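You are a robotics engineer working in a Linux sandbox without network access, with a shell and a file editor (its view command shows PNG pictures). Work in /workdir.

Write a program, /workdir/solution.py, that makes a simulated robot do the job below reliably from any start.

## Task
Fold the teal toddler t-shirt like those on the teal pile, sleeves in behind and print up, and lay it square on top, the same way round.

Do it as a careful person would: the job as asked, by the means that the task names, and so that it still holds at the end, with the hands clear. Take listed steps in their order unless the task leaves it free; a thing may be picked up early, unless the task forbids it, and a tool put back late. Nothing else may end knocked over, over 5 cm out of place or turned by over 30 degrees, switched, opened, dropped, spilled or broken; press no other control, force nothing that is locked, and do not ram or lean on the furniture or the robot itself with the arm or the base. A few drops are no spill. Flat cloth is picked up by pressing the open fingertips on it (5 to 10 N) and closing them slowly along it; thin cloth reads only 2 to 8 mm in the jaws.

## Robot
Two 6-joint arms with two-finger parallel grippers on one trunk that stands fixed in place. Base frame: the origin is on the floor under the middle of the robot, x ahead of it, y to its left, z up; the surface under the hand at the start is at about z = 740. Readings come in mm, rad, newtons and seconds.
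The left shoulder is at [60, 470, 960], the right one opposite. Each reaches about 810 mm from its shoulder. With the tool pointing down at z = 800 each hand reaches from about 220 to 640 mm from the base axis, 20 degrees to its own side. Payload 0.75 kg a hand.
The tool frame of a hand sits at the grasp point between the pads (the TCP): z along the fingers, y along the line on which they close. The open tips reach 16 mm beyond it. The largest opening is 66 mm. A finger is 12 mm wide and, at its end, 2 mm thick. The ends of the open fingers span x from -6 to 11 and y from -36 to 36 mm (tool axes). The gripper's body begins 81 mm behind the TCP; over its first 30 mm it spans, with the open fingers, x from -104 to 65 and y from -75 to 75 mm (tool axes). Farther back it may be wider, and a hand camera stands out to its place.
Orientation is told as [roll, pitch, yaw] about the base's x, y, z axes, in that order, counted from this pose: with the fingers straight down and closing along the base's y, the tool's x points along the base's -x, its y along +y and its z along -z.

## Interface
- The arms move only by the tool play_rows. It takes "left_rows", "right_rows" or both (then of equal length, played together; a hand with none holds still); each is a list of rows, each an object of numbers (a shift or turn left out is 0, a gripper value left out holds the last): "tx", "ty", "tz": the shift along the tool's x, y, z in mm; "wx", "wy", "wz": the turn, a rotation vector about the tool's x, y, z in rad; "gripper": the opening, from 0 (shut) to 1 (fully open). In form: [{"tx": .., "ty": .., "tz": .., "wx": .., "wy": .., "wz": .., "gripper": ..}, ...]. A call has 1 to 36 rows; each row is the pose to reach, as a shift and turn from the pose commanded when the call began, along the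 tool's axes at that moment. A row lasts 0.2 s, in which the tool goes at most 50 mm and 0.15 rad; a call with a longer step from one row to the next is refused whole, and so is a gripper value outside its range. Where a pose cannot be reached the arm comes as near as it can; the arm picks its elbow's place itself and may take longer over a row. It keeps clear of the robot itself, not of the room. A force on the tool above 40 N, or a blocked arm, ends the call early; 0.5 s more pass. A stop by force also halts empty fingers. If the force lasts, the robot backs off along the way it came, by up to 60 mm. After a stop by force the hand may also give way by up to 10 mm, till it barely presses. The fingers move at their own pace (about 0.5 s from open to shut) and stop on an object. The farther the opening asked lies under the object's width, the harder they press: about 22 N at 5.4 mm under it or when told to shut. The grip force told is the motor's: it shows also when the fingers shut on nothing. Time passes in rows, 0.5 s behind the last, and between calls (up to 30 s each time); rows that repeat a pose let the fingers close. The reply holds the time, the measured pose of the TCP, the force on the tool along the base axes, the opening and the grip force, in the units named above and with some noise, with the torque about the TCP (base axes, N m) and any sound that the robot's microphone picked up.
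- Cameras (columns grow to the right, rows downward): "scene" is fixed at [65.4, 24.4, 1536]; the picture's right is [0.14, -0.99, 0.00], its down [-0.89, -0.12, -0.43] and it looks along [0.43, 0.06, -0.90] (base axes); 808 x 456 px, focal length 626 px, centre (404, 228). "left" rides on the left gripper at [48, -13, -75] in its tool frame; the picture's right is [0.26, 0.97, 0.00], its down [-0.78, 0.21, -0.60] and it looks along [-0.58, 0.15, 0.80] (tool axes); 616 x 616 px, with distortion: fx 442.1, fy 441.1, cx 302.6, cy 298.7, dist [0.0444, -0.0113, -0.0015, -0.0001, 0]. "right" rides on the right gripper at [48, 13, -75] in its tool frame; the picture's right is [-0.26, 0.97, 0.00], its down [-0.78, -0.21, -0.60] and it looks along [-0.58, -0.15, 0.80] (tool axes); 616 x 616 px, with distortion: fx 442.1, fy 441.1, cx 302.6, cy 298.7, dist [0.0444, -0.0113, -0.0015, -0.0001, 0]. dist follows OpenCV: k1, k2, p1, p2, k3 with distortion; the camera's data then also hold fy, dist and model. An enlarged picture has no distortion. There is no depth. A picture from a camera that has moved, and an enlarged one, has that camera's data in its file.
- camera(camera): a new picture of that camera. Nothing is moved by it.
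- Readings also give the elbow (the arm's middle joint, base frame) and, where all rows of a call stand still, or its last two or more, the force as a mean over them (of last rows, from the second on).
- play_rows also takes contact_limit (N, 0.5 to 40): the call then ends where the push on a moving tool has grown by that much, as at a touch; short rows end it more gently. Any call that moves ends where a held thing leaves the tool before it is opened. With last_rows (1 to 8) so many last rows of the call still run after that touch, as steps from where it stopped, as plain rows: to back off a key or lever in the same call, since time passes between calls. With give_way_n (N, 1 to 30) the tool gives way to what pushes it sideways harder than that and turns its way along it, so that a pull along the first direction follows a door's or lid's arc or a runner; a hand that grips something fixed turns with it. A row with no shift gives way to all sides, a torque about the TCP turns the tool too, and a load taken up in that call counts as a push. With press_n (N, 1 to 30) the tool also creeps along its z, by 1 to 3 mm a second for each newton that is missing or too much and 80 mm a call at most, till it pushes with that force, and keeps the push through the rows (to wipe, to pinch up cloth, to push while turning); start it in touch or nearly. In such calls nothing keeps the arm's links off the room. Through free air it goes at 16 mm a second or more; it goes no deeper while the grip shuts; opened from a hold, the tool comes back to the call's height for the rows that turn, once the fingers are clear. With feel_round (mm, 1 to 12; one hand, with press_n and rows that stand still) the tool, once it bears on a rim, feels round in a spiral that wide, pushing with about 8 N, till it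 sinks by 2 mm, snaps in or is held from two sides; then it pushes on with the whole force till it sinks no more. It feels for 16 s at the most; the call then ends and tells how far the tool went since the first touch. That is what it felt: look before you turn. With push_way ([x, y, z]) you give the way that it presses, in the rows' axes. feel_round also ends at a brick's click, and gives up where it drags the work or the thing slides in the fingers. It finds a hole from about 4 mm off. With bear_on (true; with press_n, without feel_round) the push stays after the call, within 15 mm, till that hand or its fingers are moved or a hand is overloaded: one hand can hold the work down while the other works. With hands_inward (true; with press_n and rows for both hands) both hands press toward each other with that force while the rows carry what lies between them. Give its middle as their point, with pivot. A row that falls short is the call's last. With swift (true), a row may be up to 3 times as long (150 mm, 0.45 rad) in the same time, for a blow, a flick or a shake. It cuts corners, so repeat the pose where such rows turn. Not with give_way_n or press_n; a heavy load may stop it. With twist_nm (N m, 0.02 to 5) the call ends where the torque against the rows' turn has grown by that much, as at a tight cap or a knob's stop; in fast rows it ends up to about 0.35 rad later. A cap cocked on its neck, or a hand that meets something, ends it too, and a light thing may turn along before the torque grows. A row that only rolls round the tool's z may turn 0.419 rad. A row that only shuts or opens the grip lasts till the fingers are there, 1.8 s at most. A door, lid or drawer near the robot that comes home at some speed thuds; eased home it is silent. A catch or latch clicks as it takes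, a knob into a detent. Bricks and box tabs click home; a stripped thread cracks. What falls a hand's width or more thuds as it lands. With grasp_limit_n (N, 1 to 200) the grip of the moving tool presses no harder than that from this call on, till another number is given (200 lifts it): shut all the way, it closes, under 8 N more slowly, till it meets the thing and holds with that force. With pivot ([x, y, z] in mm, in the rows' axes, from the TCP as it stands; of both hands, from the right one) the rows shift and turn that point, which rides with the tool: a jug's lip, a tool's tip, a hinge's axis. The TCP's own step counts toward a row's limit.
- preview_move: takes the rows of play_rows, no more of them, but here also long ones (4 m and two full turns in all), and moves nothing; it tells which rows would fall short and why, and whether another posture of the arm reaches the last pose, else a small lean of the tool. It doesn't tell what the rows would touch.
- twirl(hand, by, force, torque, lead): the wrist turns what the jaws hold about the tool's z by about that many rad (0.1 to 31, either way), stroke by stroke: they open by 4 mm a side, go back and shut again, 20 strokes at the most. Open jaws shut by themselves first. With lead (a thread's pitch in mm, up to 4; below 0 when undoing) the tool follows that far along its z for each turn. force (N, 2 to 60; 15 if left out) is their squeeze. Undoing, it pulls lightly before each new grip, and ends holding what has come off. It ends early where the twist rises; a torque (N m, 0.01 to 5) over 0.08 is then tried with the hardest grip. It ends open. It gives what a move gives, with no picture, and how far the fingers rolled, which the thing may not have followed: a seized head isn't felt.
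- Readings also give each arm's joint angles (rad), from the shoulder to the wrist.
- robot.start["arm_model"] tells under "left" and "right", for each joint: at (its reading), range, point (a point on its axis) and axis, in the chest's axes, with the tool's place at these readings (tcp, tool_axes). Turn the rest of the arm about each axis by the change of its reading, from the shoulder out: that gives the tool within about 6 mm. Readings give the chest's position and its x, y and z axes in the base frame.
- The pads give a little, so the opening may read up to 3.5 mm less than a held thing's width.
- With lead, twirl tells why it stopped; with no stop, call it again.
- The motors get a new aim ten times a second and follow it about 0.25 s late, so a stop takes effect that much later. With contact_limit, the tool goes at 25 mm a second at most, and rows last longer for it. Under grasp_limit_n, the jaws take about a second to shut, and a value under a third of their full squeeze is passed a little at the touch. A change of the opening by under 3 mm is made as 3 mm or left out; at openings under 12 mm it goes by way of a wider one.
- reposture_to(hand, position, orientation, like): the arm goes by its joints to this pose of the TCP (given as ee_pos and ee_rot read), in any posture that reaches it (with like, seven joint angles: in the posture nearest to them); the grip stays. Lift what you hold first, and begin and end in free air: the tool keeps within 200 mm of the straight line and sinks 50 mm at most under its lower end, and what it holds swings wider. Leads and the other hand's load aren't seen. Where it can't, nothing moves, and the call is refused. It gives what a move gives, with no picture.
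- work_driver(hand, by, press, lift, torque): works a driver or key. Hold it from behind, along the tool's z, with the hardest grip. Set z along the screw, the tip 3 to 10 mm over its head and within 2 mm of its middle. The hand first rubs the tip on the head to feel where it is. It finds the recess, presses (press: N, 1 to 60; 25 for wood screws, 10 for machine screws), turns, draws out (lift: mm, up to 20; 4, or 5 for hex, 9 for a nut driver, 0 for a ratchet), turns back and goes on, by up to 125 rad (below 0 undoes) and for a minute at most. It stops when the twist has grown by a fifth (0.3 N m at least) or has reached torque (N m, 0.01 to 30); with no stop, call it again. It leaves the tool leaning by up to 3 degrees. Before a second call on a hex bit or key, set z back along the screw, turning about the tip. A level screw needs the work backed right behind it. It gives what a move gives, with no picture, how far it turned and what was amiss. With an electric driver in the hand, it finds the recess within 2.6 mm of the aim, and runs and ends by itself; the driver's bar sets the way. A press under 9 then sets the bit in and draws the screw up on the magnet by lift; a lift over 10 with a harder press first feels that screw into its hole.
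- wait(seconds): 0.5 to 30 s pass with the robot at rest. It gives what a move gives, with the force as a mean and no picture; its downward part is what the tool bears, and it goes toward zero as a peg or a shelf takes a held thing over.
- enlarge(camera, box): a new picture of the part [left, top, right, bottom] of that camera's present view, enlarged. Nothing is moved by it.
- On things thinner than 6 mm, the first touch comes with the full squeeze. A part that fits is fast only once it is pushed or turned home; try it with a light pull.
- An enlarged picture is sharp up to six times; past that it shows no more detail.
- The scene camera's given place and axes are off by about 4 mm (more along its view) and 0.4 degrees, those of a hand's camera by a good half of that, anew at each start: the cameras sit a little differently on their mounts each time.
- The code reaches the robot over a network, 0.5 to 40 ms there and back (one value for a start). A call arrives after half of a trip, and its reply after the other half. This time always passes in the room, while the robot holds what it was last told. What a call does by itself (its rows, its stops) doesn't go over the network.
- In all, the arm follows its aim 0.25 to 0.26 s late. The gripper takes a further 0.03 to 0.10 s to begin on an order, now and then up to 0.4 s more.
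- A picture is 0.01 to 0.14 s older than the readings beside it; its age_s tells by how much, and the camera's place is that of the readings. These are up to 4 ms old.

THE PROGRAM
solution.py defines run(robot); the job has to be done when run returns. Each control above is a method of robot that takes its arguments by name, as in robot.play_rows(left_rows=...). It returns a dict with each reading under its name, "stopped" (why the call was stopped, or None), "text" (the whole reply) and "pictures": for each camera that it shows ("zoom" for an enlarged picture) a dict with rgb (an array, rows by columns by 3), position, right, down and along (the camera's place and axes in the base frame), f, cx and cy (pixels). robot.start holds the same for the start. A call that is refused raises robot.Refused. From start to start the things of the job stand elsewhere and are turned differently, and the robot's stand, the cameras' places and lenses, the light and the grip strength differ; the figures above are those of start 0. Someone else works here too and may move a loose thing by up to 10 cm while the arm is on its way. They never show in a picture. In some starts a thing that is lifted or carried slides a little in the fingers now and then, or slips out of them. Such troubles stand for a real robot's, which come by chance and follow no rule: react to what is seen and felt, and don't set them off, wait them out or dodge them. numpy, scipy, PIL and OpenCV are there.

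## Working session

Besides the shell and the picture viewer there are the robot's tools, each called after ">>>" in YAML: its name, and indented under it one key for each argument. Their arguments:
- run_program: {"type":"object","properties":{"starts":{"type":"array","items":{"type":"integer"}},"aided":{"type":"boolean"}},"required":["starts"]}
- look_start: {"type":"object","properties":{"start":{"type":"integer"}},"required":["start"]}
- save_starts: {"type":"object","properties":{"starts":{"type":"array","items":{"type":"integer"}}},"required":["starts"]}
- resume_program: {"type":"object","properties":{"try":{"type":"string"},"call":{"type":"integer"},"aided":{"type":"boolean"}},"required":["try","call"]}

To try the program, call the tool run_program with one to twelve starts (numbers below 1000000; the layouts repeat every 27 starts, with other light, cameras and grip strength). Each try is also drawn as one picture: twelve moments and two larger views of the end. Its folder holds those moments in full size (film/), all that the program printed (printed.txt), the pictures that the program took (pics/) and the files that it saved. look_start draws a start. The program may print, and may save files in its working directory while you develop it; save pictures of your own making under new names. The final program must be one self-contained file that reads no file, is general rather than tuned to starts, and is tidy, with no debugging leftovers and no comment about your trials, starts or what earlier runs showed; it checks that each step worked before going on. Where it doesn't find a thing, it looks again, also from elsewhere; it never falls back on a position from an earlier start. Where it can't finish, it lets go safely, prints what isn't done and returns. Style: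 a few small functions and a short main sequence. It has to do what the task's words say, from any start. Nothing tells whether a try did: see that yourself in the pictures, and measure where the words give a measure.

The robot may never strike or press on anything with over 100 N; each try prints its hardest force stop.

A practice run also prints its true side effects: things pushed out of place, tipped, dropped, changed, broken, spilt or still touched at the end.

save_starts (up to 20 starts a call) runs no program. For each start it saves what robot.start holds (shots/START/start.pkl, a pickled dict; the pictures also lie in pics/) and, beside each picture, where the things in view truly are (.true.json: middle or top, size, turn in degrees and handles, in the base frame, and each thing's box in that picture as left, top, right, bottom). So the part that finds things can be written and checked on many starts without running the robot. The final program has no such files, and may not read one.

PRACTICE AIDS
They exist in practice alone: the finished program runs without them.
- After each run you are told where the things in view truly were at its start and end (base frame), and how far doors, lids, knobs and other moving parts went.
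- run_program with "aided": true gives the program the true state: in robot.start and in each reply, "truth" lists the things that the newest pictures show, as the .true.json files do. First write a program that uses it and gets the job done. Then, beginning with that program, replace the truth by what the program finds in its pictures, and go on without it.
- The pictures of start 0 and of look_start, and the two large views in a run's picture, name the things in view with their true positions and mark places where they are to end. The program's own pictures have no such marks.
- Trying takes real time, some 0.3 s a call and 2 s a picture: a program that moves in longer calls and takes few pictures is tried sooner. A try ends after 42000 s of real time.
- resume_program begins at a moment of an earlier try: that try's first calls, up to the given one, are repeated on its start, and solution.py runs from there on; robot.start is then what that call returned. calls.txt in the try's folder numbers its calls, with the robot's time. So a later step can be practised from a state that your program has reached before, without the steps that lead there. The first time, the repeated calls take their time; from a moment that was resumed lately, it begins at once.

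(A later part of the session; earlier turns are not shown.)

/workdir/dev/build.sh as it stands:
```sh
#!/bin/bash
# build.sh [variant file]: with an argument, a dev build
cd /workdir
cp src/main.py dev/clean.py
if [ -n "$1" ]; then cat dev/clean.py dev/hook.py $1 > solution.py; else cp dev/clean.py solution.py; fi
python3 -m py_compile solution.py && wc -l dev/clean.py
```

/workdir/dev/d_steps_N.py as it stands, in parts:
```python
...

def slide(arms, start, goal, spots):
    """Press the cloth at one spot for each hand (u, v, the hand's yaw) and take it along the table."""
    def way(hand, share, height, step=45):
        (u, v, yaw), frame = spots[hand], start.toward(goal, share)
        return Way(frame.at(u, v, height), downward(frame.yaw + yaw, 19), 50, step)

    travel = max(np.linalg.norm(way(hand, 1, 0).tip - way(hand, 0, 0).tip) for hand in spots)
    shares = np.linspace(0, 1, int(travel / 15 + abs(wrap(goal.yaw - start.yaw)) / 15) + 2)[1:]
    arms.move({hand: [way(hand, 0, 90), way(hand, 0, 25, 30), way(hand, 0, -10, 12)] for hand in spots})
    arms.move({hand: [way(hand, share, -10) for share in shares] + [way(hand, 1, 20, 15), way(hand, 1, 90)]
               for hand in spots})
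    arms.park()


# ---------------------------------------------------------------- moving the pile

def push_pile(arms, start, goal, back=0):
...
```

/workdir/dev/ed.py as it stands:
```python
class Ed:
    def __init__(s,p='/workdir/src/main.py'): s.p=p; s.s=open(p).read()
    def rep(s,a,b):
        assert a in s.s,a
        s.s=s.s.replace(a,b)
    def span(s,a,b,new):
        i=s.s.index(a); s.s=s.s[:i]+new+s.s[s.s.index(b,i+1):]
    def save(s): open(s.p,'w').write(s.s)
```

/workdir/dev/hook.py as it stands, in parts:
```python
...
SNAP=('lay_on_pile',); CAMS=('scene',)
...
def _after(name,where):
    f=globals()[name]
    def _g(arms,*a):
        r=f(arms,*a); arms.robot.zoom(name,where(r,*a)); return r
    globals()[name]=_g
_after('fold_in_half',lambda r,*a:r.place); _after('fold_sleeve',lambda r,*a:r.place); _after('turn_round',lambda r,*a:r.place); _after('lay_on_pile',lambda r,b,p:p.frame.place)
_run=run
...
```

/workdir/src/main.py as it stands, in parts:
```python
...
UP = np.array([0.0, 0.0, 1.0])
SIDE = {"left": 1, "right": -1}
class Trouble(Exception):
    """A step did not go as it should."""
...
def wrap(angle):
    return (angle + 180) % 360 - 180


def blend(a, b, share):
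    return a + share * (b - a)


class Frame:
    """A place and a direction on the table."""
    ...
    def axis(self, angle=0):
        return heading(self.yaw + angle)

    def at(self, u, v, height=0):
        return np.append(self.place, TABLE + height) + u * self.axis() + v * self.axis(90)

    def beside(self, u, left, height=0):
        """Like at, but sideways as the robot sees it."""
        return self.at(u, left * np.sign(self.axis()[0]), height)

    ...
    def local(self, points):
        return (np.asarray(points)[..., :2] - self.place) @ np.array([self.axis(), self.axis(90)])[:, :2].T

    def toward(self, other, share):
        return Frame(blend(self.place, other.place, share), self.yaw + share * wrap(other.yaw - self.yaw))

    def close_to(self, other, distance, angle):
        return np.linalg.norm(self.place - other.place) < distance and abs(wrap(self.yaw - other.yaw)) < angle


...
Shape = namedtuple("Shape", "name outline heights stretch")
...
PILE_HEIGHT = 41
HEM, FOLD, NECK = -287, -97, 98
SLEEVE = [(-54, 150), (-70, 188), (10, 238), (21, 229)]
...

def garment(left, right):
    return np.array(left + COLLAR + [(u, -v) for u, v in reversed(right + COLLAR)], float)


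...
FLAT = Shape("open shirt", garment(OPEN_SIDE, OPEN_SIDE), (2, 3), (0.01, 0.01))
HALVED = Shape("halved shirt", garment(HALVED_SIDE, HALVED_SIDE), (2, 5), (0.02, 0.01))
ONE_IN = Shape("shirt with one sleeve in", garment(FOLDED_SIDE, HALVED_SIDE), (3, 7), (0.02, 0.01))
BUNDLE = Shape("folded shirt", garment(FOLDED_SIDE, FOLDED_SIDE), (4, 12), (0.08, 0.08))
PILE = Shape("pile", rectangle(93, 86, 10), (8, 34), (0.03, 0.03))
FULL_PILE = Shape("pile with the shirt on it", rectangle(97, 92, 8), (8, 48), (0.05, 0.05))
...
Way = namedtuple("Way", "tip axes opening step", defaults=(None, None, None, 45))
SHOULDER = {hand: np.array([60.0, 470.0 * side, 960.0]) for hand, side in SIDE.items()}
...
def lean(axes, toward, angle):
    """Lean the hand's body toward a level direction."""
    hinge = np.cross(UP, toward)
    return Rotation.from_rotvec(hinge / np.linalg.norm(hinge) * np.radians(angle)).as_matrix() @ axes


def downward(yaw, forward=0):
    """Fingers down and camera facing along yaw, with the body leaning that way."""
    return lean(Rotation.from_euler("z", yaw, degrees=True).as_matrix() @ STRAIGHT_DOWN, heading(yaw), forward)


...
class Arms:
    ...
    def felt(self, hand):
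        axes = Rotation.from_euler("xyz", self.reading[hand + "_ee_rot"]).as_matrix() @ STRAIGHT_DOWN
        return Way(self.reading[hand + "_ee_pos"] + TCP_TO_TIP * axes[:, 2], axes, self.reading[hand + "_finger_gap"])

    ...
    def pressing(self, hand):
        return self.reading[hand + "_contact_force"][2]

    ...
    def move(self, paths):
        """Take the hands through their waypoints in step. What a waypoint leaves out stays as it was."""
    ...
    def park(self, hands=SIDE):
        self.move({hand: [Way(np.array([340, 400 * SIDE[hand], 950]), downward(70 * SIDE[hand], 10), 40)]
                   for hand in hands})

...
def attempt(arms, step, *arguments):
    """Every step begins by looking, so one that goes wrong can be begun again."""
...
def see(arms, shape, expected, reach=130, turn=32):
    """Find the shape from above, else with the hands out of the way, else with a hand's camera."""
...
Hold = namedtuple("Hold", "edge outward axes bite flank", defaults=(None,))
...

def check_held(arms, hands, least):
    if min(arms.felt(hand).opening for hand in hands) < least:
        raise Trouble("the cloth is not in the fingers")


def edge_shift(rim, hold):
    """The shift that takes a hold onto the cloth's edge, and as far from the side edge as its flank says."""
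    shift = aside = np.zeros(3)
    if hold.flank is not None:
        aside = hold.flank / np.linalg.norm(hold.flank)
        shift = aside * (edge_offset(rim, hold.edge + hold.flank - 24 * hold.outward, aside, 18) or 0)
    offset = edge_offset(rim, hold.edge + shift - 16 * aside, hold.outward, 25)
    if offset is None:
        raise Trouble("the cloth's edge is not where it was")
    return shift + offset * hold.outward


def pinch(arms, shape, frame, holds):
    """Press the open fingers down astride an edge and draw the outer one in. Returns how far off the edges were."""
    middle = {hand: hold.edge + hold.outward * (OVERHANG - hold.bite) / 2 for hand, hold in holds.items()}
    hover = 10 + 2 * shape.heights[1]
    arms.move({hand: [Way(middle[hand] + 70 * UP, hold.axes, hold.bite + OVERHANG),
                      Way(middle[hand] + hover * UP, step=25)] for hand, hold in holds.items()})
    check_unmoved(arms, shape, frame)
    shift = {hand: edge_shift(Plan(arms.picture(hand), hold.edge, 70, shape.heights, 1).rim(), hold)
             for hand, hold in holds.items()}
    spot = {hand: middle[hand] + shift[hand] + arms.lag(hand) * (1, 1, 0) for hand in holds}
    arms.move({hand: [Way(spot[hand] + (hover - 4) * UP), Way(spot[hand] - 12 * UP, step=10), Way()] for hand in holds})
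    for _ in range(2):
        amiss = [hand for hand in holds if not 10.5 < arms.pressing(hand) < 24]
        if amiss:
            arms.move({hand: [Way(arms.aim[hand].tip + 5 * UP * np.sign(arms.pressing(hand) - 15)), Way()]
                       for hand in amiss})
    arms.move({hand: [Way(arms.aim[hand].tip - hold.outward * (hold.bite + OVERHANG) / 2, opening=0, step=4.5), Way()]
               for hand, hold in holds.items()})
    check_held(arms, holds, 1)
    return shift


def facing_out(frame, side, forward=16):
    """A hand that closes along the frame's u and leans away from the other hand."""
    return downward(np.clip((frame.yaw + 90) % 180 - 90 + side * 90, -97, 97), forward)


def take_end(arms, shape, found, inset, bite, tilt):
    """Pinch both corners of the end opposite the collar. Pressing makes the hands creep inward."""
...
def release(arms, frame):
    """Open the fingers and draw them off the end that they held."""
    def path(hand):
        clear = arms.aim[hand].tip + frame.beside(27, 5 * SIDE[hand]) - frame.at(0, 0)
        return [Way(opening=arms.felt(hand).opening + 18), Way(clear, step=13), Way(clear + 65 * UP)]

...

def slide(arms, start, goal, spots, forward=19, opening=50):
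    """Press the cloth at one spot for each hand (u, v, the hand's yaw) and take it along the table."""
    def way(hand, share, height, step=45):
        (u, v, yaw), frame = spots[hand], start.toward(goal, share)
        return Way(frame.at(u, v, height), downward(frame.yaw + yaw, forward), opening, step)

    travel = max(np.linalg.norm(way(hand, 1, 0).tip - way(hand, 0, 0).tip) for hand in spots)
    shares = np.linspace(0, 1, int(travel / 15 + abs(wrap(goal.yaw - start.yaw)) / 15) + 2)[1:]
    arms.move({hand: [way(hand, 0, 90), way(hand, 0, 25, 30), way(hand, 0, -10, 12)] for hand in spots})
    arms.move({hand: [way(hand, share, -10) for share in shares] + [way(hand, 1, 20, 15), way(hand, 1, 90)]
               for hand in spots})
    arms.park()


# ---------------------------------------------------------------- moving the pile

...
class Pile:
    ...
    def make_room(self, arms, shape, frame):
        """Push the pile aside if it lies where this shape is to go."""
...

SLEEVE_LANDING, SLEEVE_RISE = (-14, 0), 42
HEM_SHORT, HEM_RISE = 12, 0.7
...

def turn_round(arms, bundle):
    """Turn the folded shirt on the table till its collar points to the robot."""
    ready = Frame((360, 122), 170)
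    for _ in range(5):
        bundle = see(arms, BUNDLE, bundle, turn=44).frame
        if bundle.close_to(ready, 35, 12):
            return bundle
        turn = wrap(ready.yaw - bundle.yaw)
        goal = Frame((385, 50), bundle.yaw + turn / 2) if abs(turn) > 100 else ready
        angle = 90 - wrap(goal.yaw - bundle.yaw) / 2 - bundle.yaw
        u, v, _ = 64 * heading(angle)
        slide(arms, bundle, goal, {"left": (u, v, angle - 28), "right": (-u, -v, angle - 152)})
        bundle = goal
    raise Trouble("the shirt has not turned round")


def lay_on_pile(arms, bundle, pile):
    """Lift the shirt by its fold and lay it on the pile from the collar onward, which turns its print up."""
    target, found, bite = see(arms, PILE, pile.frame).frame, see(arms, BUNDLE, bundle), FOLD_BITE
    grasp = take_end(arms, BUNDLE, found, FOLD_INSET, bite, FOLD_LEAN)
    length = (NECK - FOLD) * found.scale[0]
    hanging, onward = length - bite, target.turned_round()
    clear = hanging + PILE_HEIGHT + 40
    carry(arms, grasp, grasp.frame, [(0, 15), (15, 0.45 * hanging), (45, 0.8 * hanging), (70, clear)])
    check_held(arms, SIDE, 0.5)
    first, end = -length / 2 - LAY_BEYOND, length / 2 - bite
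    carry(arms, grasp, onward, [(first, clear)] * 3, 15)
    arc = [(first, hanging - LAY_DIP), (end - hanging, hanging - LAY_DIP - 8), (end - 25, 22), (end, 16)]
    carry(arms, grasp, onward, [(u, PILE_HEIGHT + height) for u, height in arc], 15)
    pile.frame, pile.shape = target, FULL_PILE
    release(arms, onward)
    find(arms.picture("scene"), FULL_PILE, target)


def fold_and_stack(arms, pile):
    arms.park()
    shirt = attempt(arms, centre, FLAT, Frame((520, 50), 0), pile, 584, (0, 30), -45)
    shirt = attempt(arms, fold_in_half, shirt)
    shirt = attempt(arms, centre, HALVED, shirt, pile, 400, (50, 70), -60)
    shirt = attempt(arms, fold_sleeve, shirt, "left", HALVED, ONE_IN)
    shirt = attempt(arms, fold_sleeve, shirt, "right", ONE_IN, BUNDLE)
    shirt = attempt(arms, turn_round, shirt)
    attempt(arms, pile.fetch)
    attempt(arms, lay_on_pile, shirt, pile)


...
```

```bash
cd /workdir && cp src/main.py dev/main_031.py && python3 - <<'E'
import sys; sys.path.insert(0,'dev')
from ed import Ed
e=Ed()
e.span('HEM, FOLD, NECK','def garment','''HEM, NECK = -287, 98
SLEEVE = [(-54, 150), (-70, 188), (10, 238), (21, 229), (68, 142)]
OPEN_SIDE = [(HEM, 150)] + SLEEVE
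CORNER_IN = [(HEM, 88)] + SLEEVE
SIDE_IN = [(HEM, 88), (89, 90)]
COLLAR = [(101, 62), (112, 50), (102, 32), (NECK, 12)]


''')
e.span('HALVED = Shape','PILE = Shape("pile",','''NARROWING = [Shape("half-folded shirt", garment(*sides), (2, 4), (0.01, 0.01))
             for sides in [(CORNER_IN, OPEN_SIDE), (SIDE_IN, OPEN_SIDE), (SIDE_IN, CORNER_IN)]]
STRIP = Shape("shirt with both sleeves in", garment(SIDE_IN, SIDE_IN), (3, 6), (0.03, 0.08))
TUCKED = Shape("shirt with its hem turned up", np.maximum(STRIP.outline, (-190, -np.inf)), (3, 8), (0.08, 0.08))
BUNDLE = Shape("folded shirt", np.maximum(STRIP.outline, (-90, -np.inf)), (4, 12), (0.08, 0.08))
''')
e.span('def check_held','def edge_shift','''def check_held(arms, hands, least):
    if min(arms.felt(hand).opening for hand in hands) < least:
        raise Trouble("the cloth is not in the fingers")


def reach_of(hand, point):
    return np.linalg.norm((point - SHOULDER[hand])[:2])


def give_of(hand, point):
    """How far under the table to aim for a light press: the arm is softer the farther it reaches."""
    return np.clip((reach_of(hand, point) - 250) / 20, 6, 13)


''')
e.span('    arms.move({hand: [Way(spot[hand] + (hover - 4)','    arms.move({hand: [Way(arms.aim[hand].tip - hold.outward','''    give = {hand: give_of(hand, spot[hand]) * UP for hand in holds}
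    arms.move({hand: [Way(spot[hand] + (hover - 4) * UP), Way(spot[hand] - give[hand], step=8), Way()] for hand in holds})
    for _ in range(3):
        amiss = [hand for hand in holds if not 10 < arms.pressing(hand) < 19]
        if amiss:
            arms.move({hand: [Way(arms.aim[hand].tip + 0.4 * give[hand] * np.sign(arms.pressing(hand) - 15)), Way()]
                       for hand in amiss})
''')
e.span('def slide(','# ---------------------------------------------------------------- moving the pile','''def slide(arms, start, goal, spots):
    """Press the cloth at one spot for each hand (u, v, the hand's yaw) and take it along the table."""
    def way(hand, share, height=None, step=45):
        (u, v, yaw), frame = spots[hand], start.toward(goal, share)
        tip, outward = frame.at(u, v), frame.axis(yaw)
        offset = height * UP if height else SPREAD * outward - 0.85 * give_of(hand, tip) * UP
        return Way(tip + offset, downward(frame.yaw + yaw, 19), 50, step)

    travel = max(np.linalg.norm(way(hand, 1).tip - way(hand, 0).tip) for hand in spots)
    shares = np.linspace(0, 1, int(travel / 15 + abs(wrap(goal.yaw - start.yaw)) / 15) + 2)[1:]
    arms.move({hand: [way(hand, 0, 90), way(hand, 0, 25, 30), way(hand, 0, 8, 12), way(hand, 0, step=12)] for hand in spots})
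    arms.move({hand: [way(hand, share) for share in shares] + [way(hand, 1, 20, 15), way(hand, 1, 90)] for hand in spots})
    arms.park()


''')
e.span('SLEEVE_LANDING, SLEEVE_RISE','def turn_round','''SLEEVE_LANDING, SLEEVE_RISE = (-14, 0), 30
CORNER_LANDING, CORNER_RISE = (HEM + 35, 42), 28
TUCK, TUCK_SHORT, FOLD_SHORT, TUCK_SLACK, FOLD_RISE, SPREAD = True, 182, 78, 4, 0.7, 5
FOLD_BITE, FOLD_LEAN, FOLD_INSET, LAY_BEYOND, LAY_DIP = 32, 8, 20, 12, 4
ARC = [(0, 0), (0.1, 0.42), (0.28, 0.82), (0.5, 1), (0.72, 0.82), (0.9, 0.38), (1, 0)]


def centre(arms, shape, shirt, pile, near, grip):
    """Slide the shirt in front of the robot with its near end at this x, pressing it at grip (u, v) or short of it."""
    def spot(hand, side):
        u = next(u for u in range(grip[0], -400, -10) if reach_of(hand, shirt.at(u, side * grip[1])) < 650)
        return u, side * grip[1], side * 65

    for _ in range(4):
        found = see(arms, shape, shirt, 200, 40)
        shirt, goal = found.frame, Frame((near - shape.outline[0, 0] * found.scale[0], 0), 0)
        if shirt.close_to(goal, 22, 5) and shirt.place[0] > goal.place[0] - 10:
            return shirt
        pile.make_room(arms, shape, goal)
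        slide(arms, shirt, goal, {hand: spot(hand, side) for hand, side in SIDE.items()})
        shirt = goal
    raise Trouble("the shirt has not come within reach")


def fold_in(arms, shirt, hand, before, after, edge, slant, landing, rise):
    """Take a side edge at (u, v), where it slants by so much toward the hem, and lay it over on the back."""
    side, shirt = SIDE[hand], see(arms, before, shirt).frame
    outward = shirt.axis(side * (90 + slant))
    hold = Hold(shirt.beside(edge[0], side * edge[1]), outward, lean(downward(shirt.yaw + side * slant), outward, 3), 26)
    shift = pinch(arms, before, shirt, {hand: hold})[hand]
    start, end = hold.edge - hold.bite * outward + shift, shirt.beside(landing[0], side * landing[1]) + shift
    arms.move({hand: [Way(blend(start, end, share) + (12 + high * rise) * UP,
                          downward(shirt.yaw + side * slant * (1 - 2 * share)), 0, 25) for share, high in ARC]})
    check_held(arms, [hand], 0.3)
    clear = end - 35 * shirt.axis(side * (90 - slant)) + 15 * UP
    arms.move({hand: [Way(opening=22), Way(clear, step=15), Way(clear + 60 * UP)]})
    arms.park([hand])
    return see(arms, after, shirt).frame


def fold_corner(arms, shirt, hand, before, after):
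    return fold_in(arms, shirt, hand, before, after, (HEM + 25, 150), 0, CORNER_LANDING, CORNER_RISE)


def fold_sleeve(arms, shirt, hand, before, after):
    return fold_in(arms, shirt, hand, before, after, (-32, 212), 32, SLEEVE_LANDING, SLEEVE_RISE)


def fold_up(arms, shirt, before, after, short, tilt, slack):
    """Lift the near end and lay it down so far short of the neck."""
    found, bite = see(arms, before, shirt), 26
    grasp, shirt = take_end(arms, before, found, 15, bite, tilt), found.frame
    start, end = shirt.local(grasp.frame.place), np.array([NECK * found.scale[0] - short - bite, 0])
    rise = FOLD_RISE * (end - start)[0] / 2
    for part in ARC[:4], ARC[4:]:
        arms.move({hand: [Way(shirt.at(*blend(start, end, share) + (0, side * (grasp.half_span - slack * share)),
                                       12 + 8 * share + high * rise) + grasp.errors[hand], facing_out(shirt, side), step=20)
                          for share, high in part] for hand, side in SIDE.items()})
        check_held(arms, SIDE, 0.3)
    release(arms, shirt)
    return see(arms, after, shirt).frame


def turn_up_hem(arms, shirt):
    return fold_up(arms, shirt, STRIP, TUCKED, TUCK_SHORT, 2, TUCK_SLACK)


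def fold_in_half(arms, shirt):
    if not TUCK:
        return fold_up(arms, shirt, STRIP, BUNDLE, 25, 2, 0)
    return fold_up(arms, shirt, TUCKED, BUNDLE, FOLD_SHORT, 4, 0)


''')
e.rep("length = (NECK - FOLD) * found.scale[0]","length = (NECK - BUNDLE.outline[0, 0]) * found.scale[0]")
e.rep('''        turn = wrap(ready.yaw - bundle.yaw)
''','''        turn = wrap(ready.yaw - bundle.yaw) * (bundle.place[0] < 510)
''')
e.rep("if abs(turn) > 100 else ready","if abs(turn) > 100 or not turn else ready")
e.span('    shirt = attempt(arms, centre, FLAT','    shirt = attempt(arms, turn_round','''    shirt = attempt(arms, centre, FLAT, Frame((520, 50), 0), pile, 258, (-45, 115))
    shapes = [FLAT, *NARROWING, STRIP]
    for k, (step, hand) in enumerate([(fold_corner, "left"), (fold_sleeve, "left"), (fold_corner, "right"), (fold_sleeve, "right")]):
        shirt = attempt(arms, step, shirt, hand, *shapes[k:k + 2])
    shirt = attempt(arms, centre, STRIP, shirt, pile, 286, (-90, 62))
    if TUCK:
        shirt = attempt(arms, turn_up_hem, shirt)
        shirt = attempt(arms, centre, TUCKED, shirt, pile, 290, (-140, 62))
    shirt = attempt(arms, fold_in_half, shirt)
''')
e.save()
e=Ed('dev/hook.py')
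e.rep("_after('fold_sleeve',lambda r,*a:r.place);","_after('fold_sleeve',lambda r,*a:r.at(-170,0)); _after('fold_corner',lambda r,*a:r.at(-170,-40)); _after('turn_up_hem',lambda r,*a:r.at(-60,0));")
e.save()
E
cat > dev/v1.py <<'E'
def VARIANT(n):
    k=n%27
    return dict(TUCK=k%4!=3,TUCK_SHORT=[172,196][k//2%2],FOLD_SHORT=[84,72][k//2%2],CORNER_LANDING=(HEM+[35,45][k//4%2],[42,26][k%2]),SPREAD=[5,0,8][k//4%3],SNAP=('lay_on_pile',))
E
dev/build.sh dev/v1.py; python3 dev/dry2.py | cut -c1-330;python3 dev/dry2.py TUCK=0 | cut -c1-420 | head -3
```

```text
714 dev/clean.py
0 190 {'left plate': (11.6, '67lay_on_pile.release')}
1 192 {'left lean': (3.5, '65lay_on_pile.carry'), 'right plate': (11.6, '67lay_on_pile.release')}
2 192 {'left plate': (11.6, '67lay_on_pile.release')}
3 196 {'left plate': (11.6, '67lay_on_pile.release'), 'right plate': (5.3, '71put_back.push.push_pile')}
4 192 {'left plate': (11.6, '67lay_on_pile.release'), 'right plate': (11.6, '67lay_on_pile.release')}
5 194 {'left plate': (11.6, '67lay_on_pile.release')}
6 195 {'left plate': (11.6, '67lay_on_pile.release')}
7 202 {'left plate': (11.6, '70lay_on_pile.release')}
8 191 {'left plate': (11.6, '67lay_on_pile.release')}
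9 195 {'left plate': (11.6, '67lay_on_pile.release')}
10 193 {'left plate': (11.6, '67lay_on_pile.release')}
11 193 {'left plate': (11.6, '67lay_on_pile.release')}
12 193 {'left plate': (11.6, '67lay_on_pile.release')}
13 185 {'left lean': (4.2, '62lay_on_pile.carry'), 'right plate': (11.6, '64lay_on_pile.release')}
20 196 {'left plate': (11.6, '67lay_on_pile.release')}
21 198 {'left lean': (3.5, '68lay_on_pile.carry'), 'right plate': (11.6, '70lay_on_pile.release')}
22 197 {'left plate': (11.6, '67lay_on_pile.release')}
23 200 {'left plate': (11.6, '70lay_on_pile.release')}
0 180 {'left lean': (2.7, '39fold_in_half.fold_up.release'), 'right lean': (2.7, '39fold_in_half.fold_up.release'), 'left plate': (11.6, '60lay_on_pile.release'), 'left table': (14.2, '41turn_round.slide'), 'right table': (14.2, '41turn_round.slide')}
1 181 {'left lean': (2.7, '39fold_in_half.fold_up.release'), 'right lean': (2.7, '39fold_in_half.fold_up.release'), 'left table': (14.2, '41turn_round.slide'), 'right plate': (11.6, '60lay_on_pile.release'), 'right table': (14.2, '41turn_round.slide')}
2 182 {'left lean': (2.7, '39fold_in_half.fold_up.release'), 'right lean': (2.7, '39fold_in_half.fold_up.release'), 'left plate': (11.6, '60lay_on_pile.release'), 'left table': (14.2, '41turn_round.slide'), 'right table': (14.2, '41turn_round.slide')}
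```

```bash
cd /workdir; ls; ls dev; ls runs | tail -20; wc -l src/main.py solution.py; cat dev/v1.py
```

```text
__pycache__
dev
m.png
pics
runs
shots
solution.py
src
start0
a1.py
a2.py
a3.py
build.sh
c_arms_028.py
cal1.pkl
cal1.py
cal2.py
clean.py
cover.py
d_steps_028.py
d_steps_M.py
d_steps_N.py
d_steps_open.py
dry.py
dry2.py
e1.py
e10.py
e11.py
e12.py
e13.py
e14.py
e2.py
e3.py
e4.py
e5.py
e6.py
e7.py
e8.py
e9.py
ed.py
g.py
grid.py
hook.py
kin.py
lib.py
lib2.py
main_028.py
main_029.py
main_031.py
mont.py
old
p1.py
raw.py
t1.py
t2.py
t3.py
t4.py
t5.py
t6.py
tpl.py
v1.py
v2.py
vis.py
028_start110
028_start112
028_start113
028_start115
028_start116
028_start118
029_start113
030_start109
031_start135
031_start136
031_start137
031_start138
031_start139
031_start140
031_start141
031_start142
031_start143
031_start144
031_start145
031_start146
  714 src/main.py
  790 solution.py
 1504 total
def VARIANT(n):
    k=n%27
    return dict(TUCK=k%4!=3,TUCK_SHORT=[172,196][k//2%2],FOLD_SHORT=[84,72][k//2%2],CORNER_LANDING=(HEM+[35,45][k//4%2],[42,26][k%2]),SPREAD=[5,0,8][k//4%3],SNAP=('lay_on_pile',))
```

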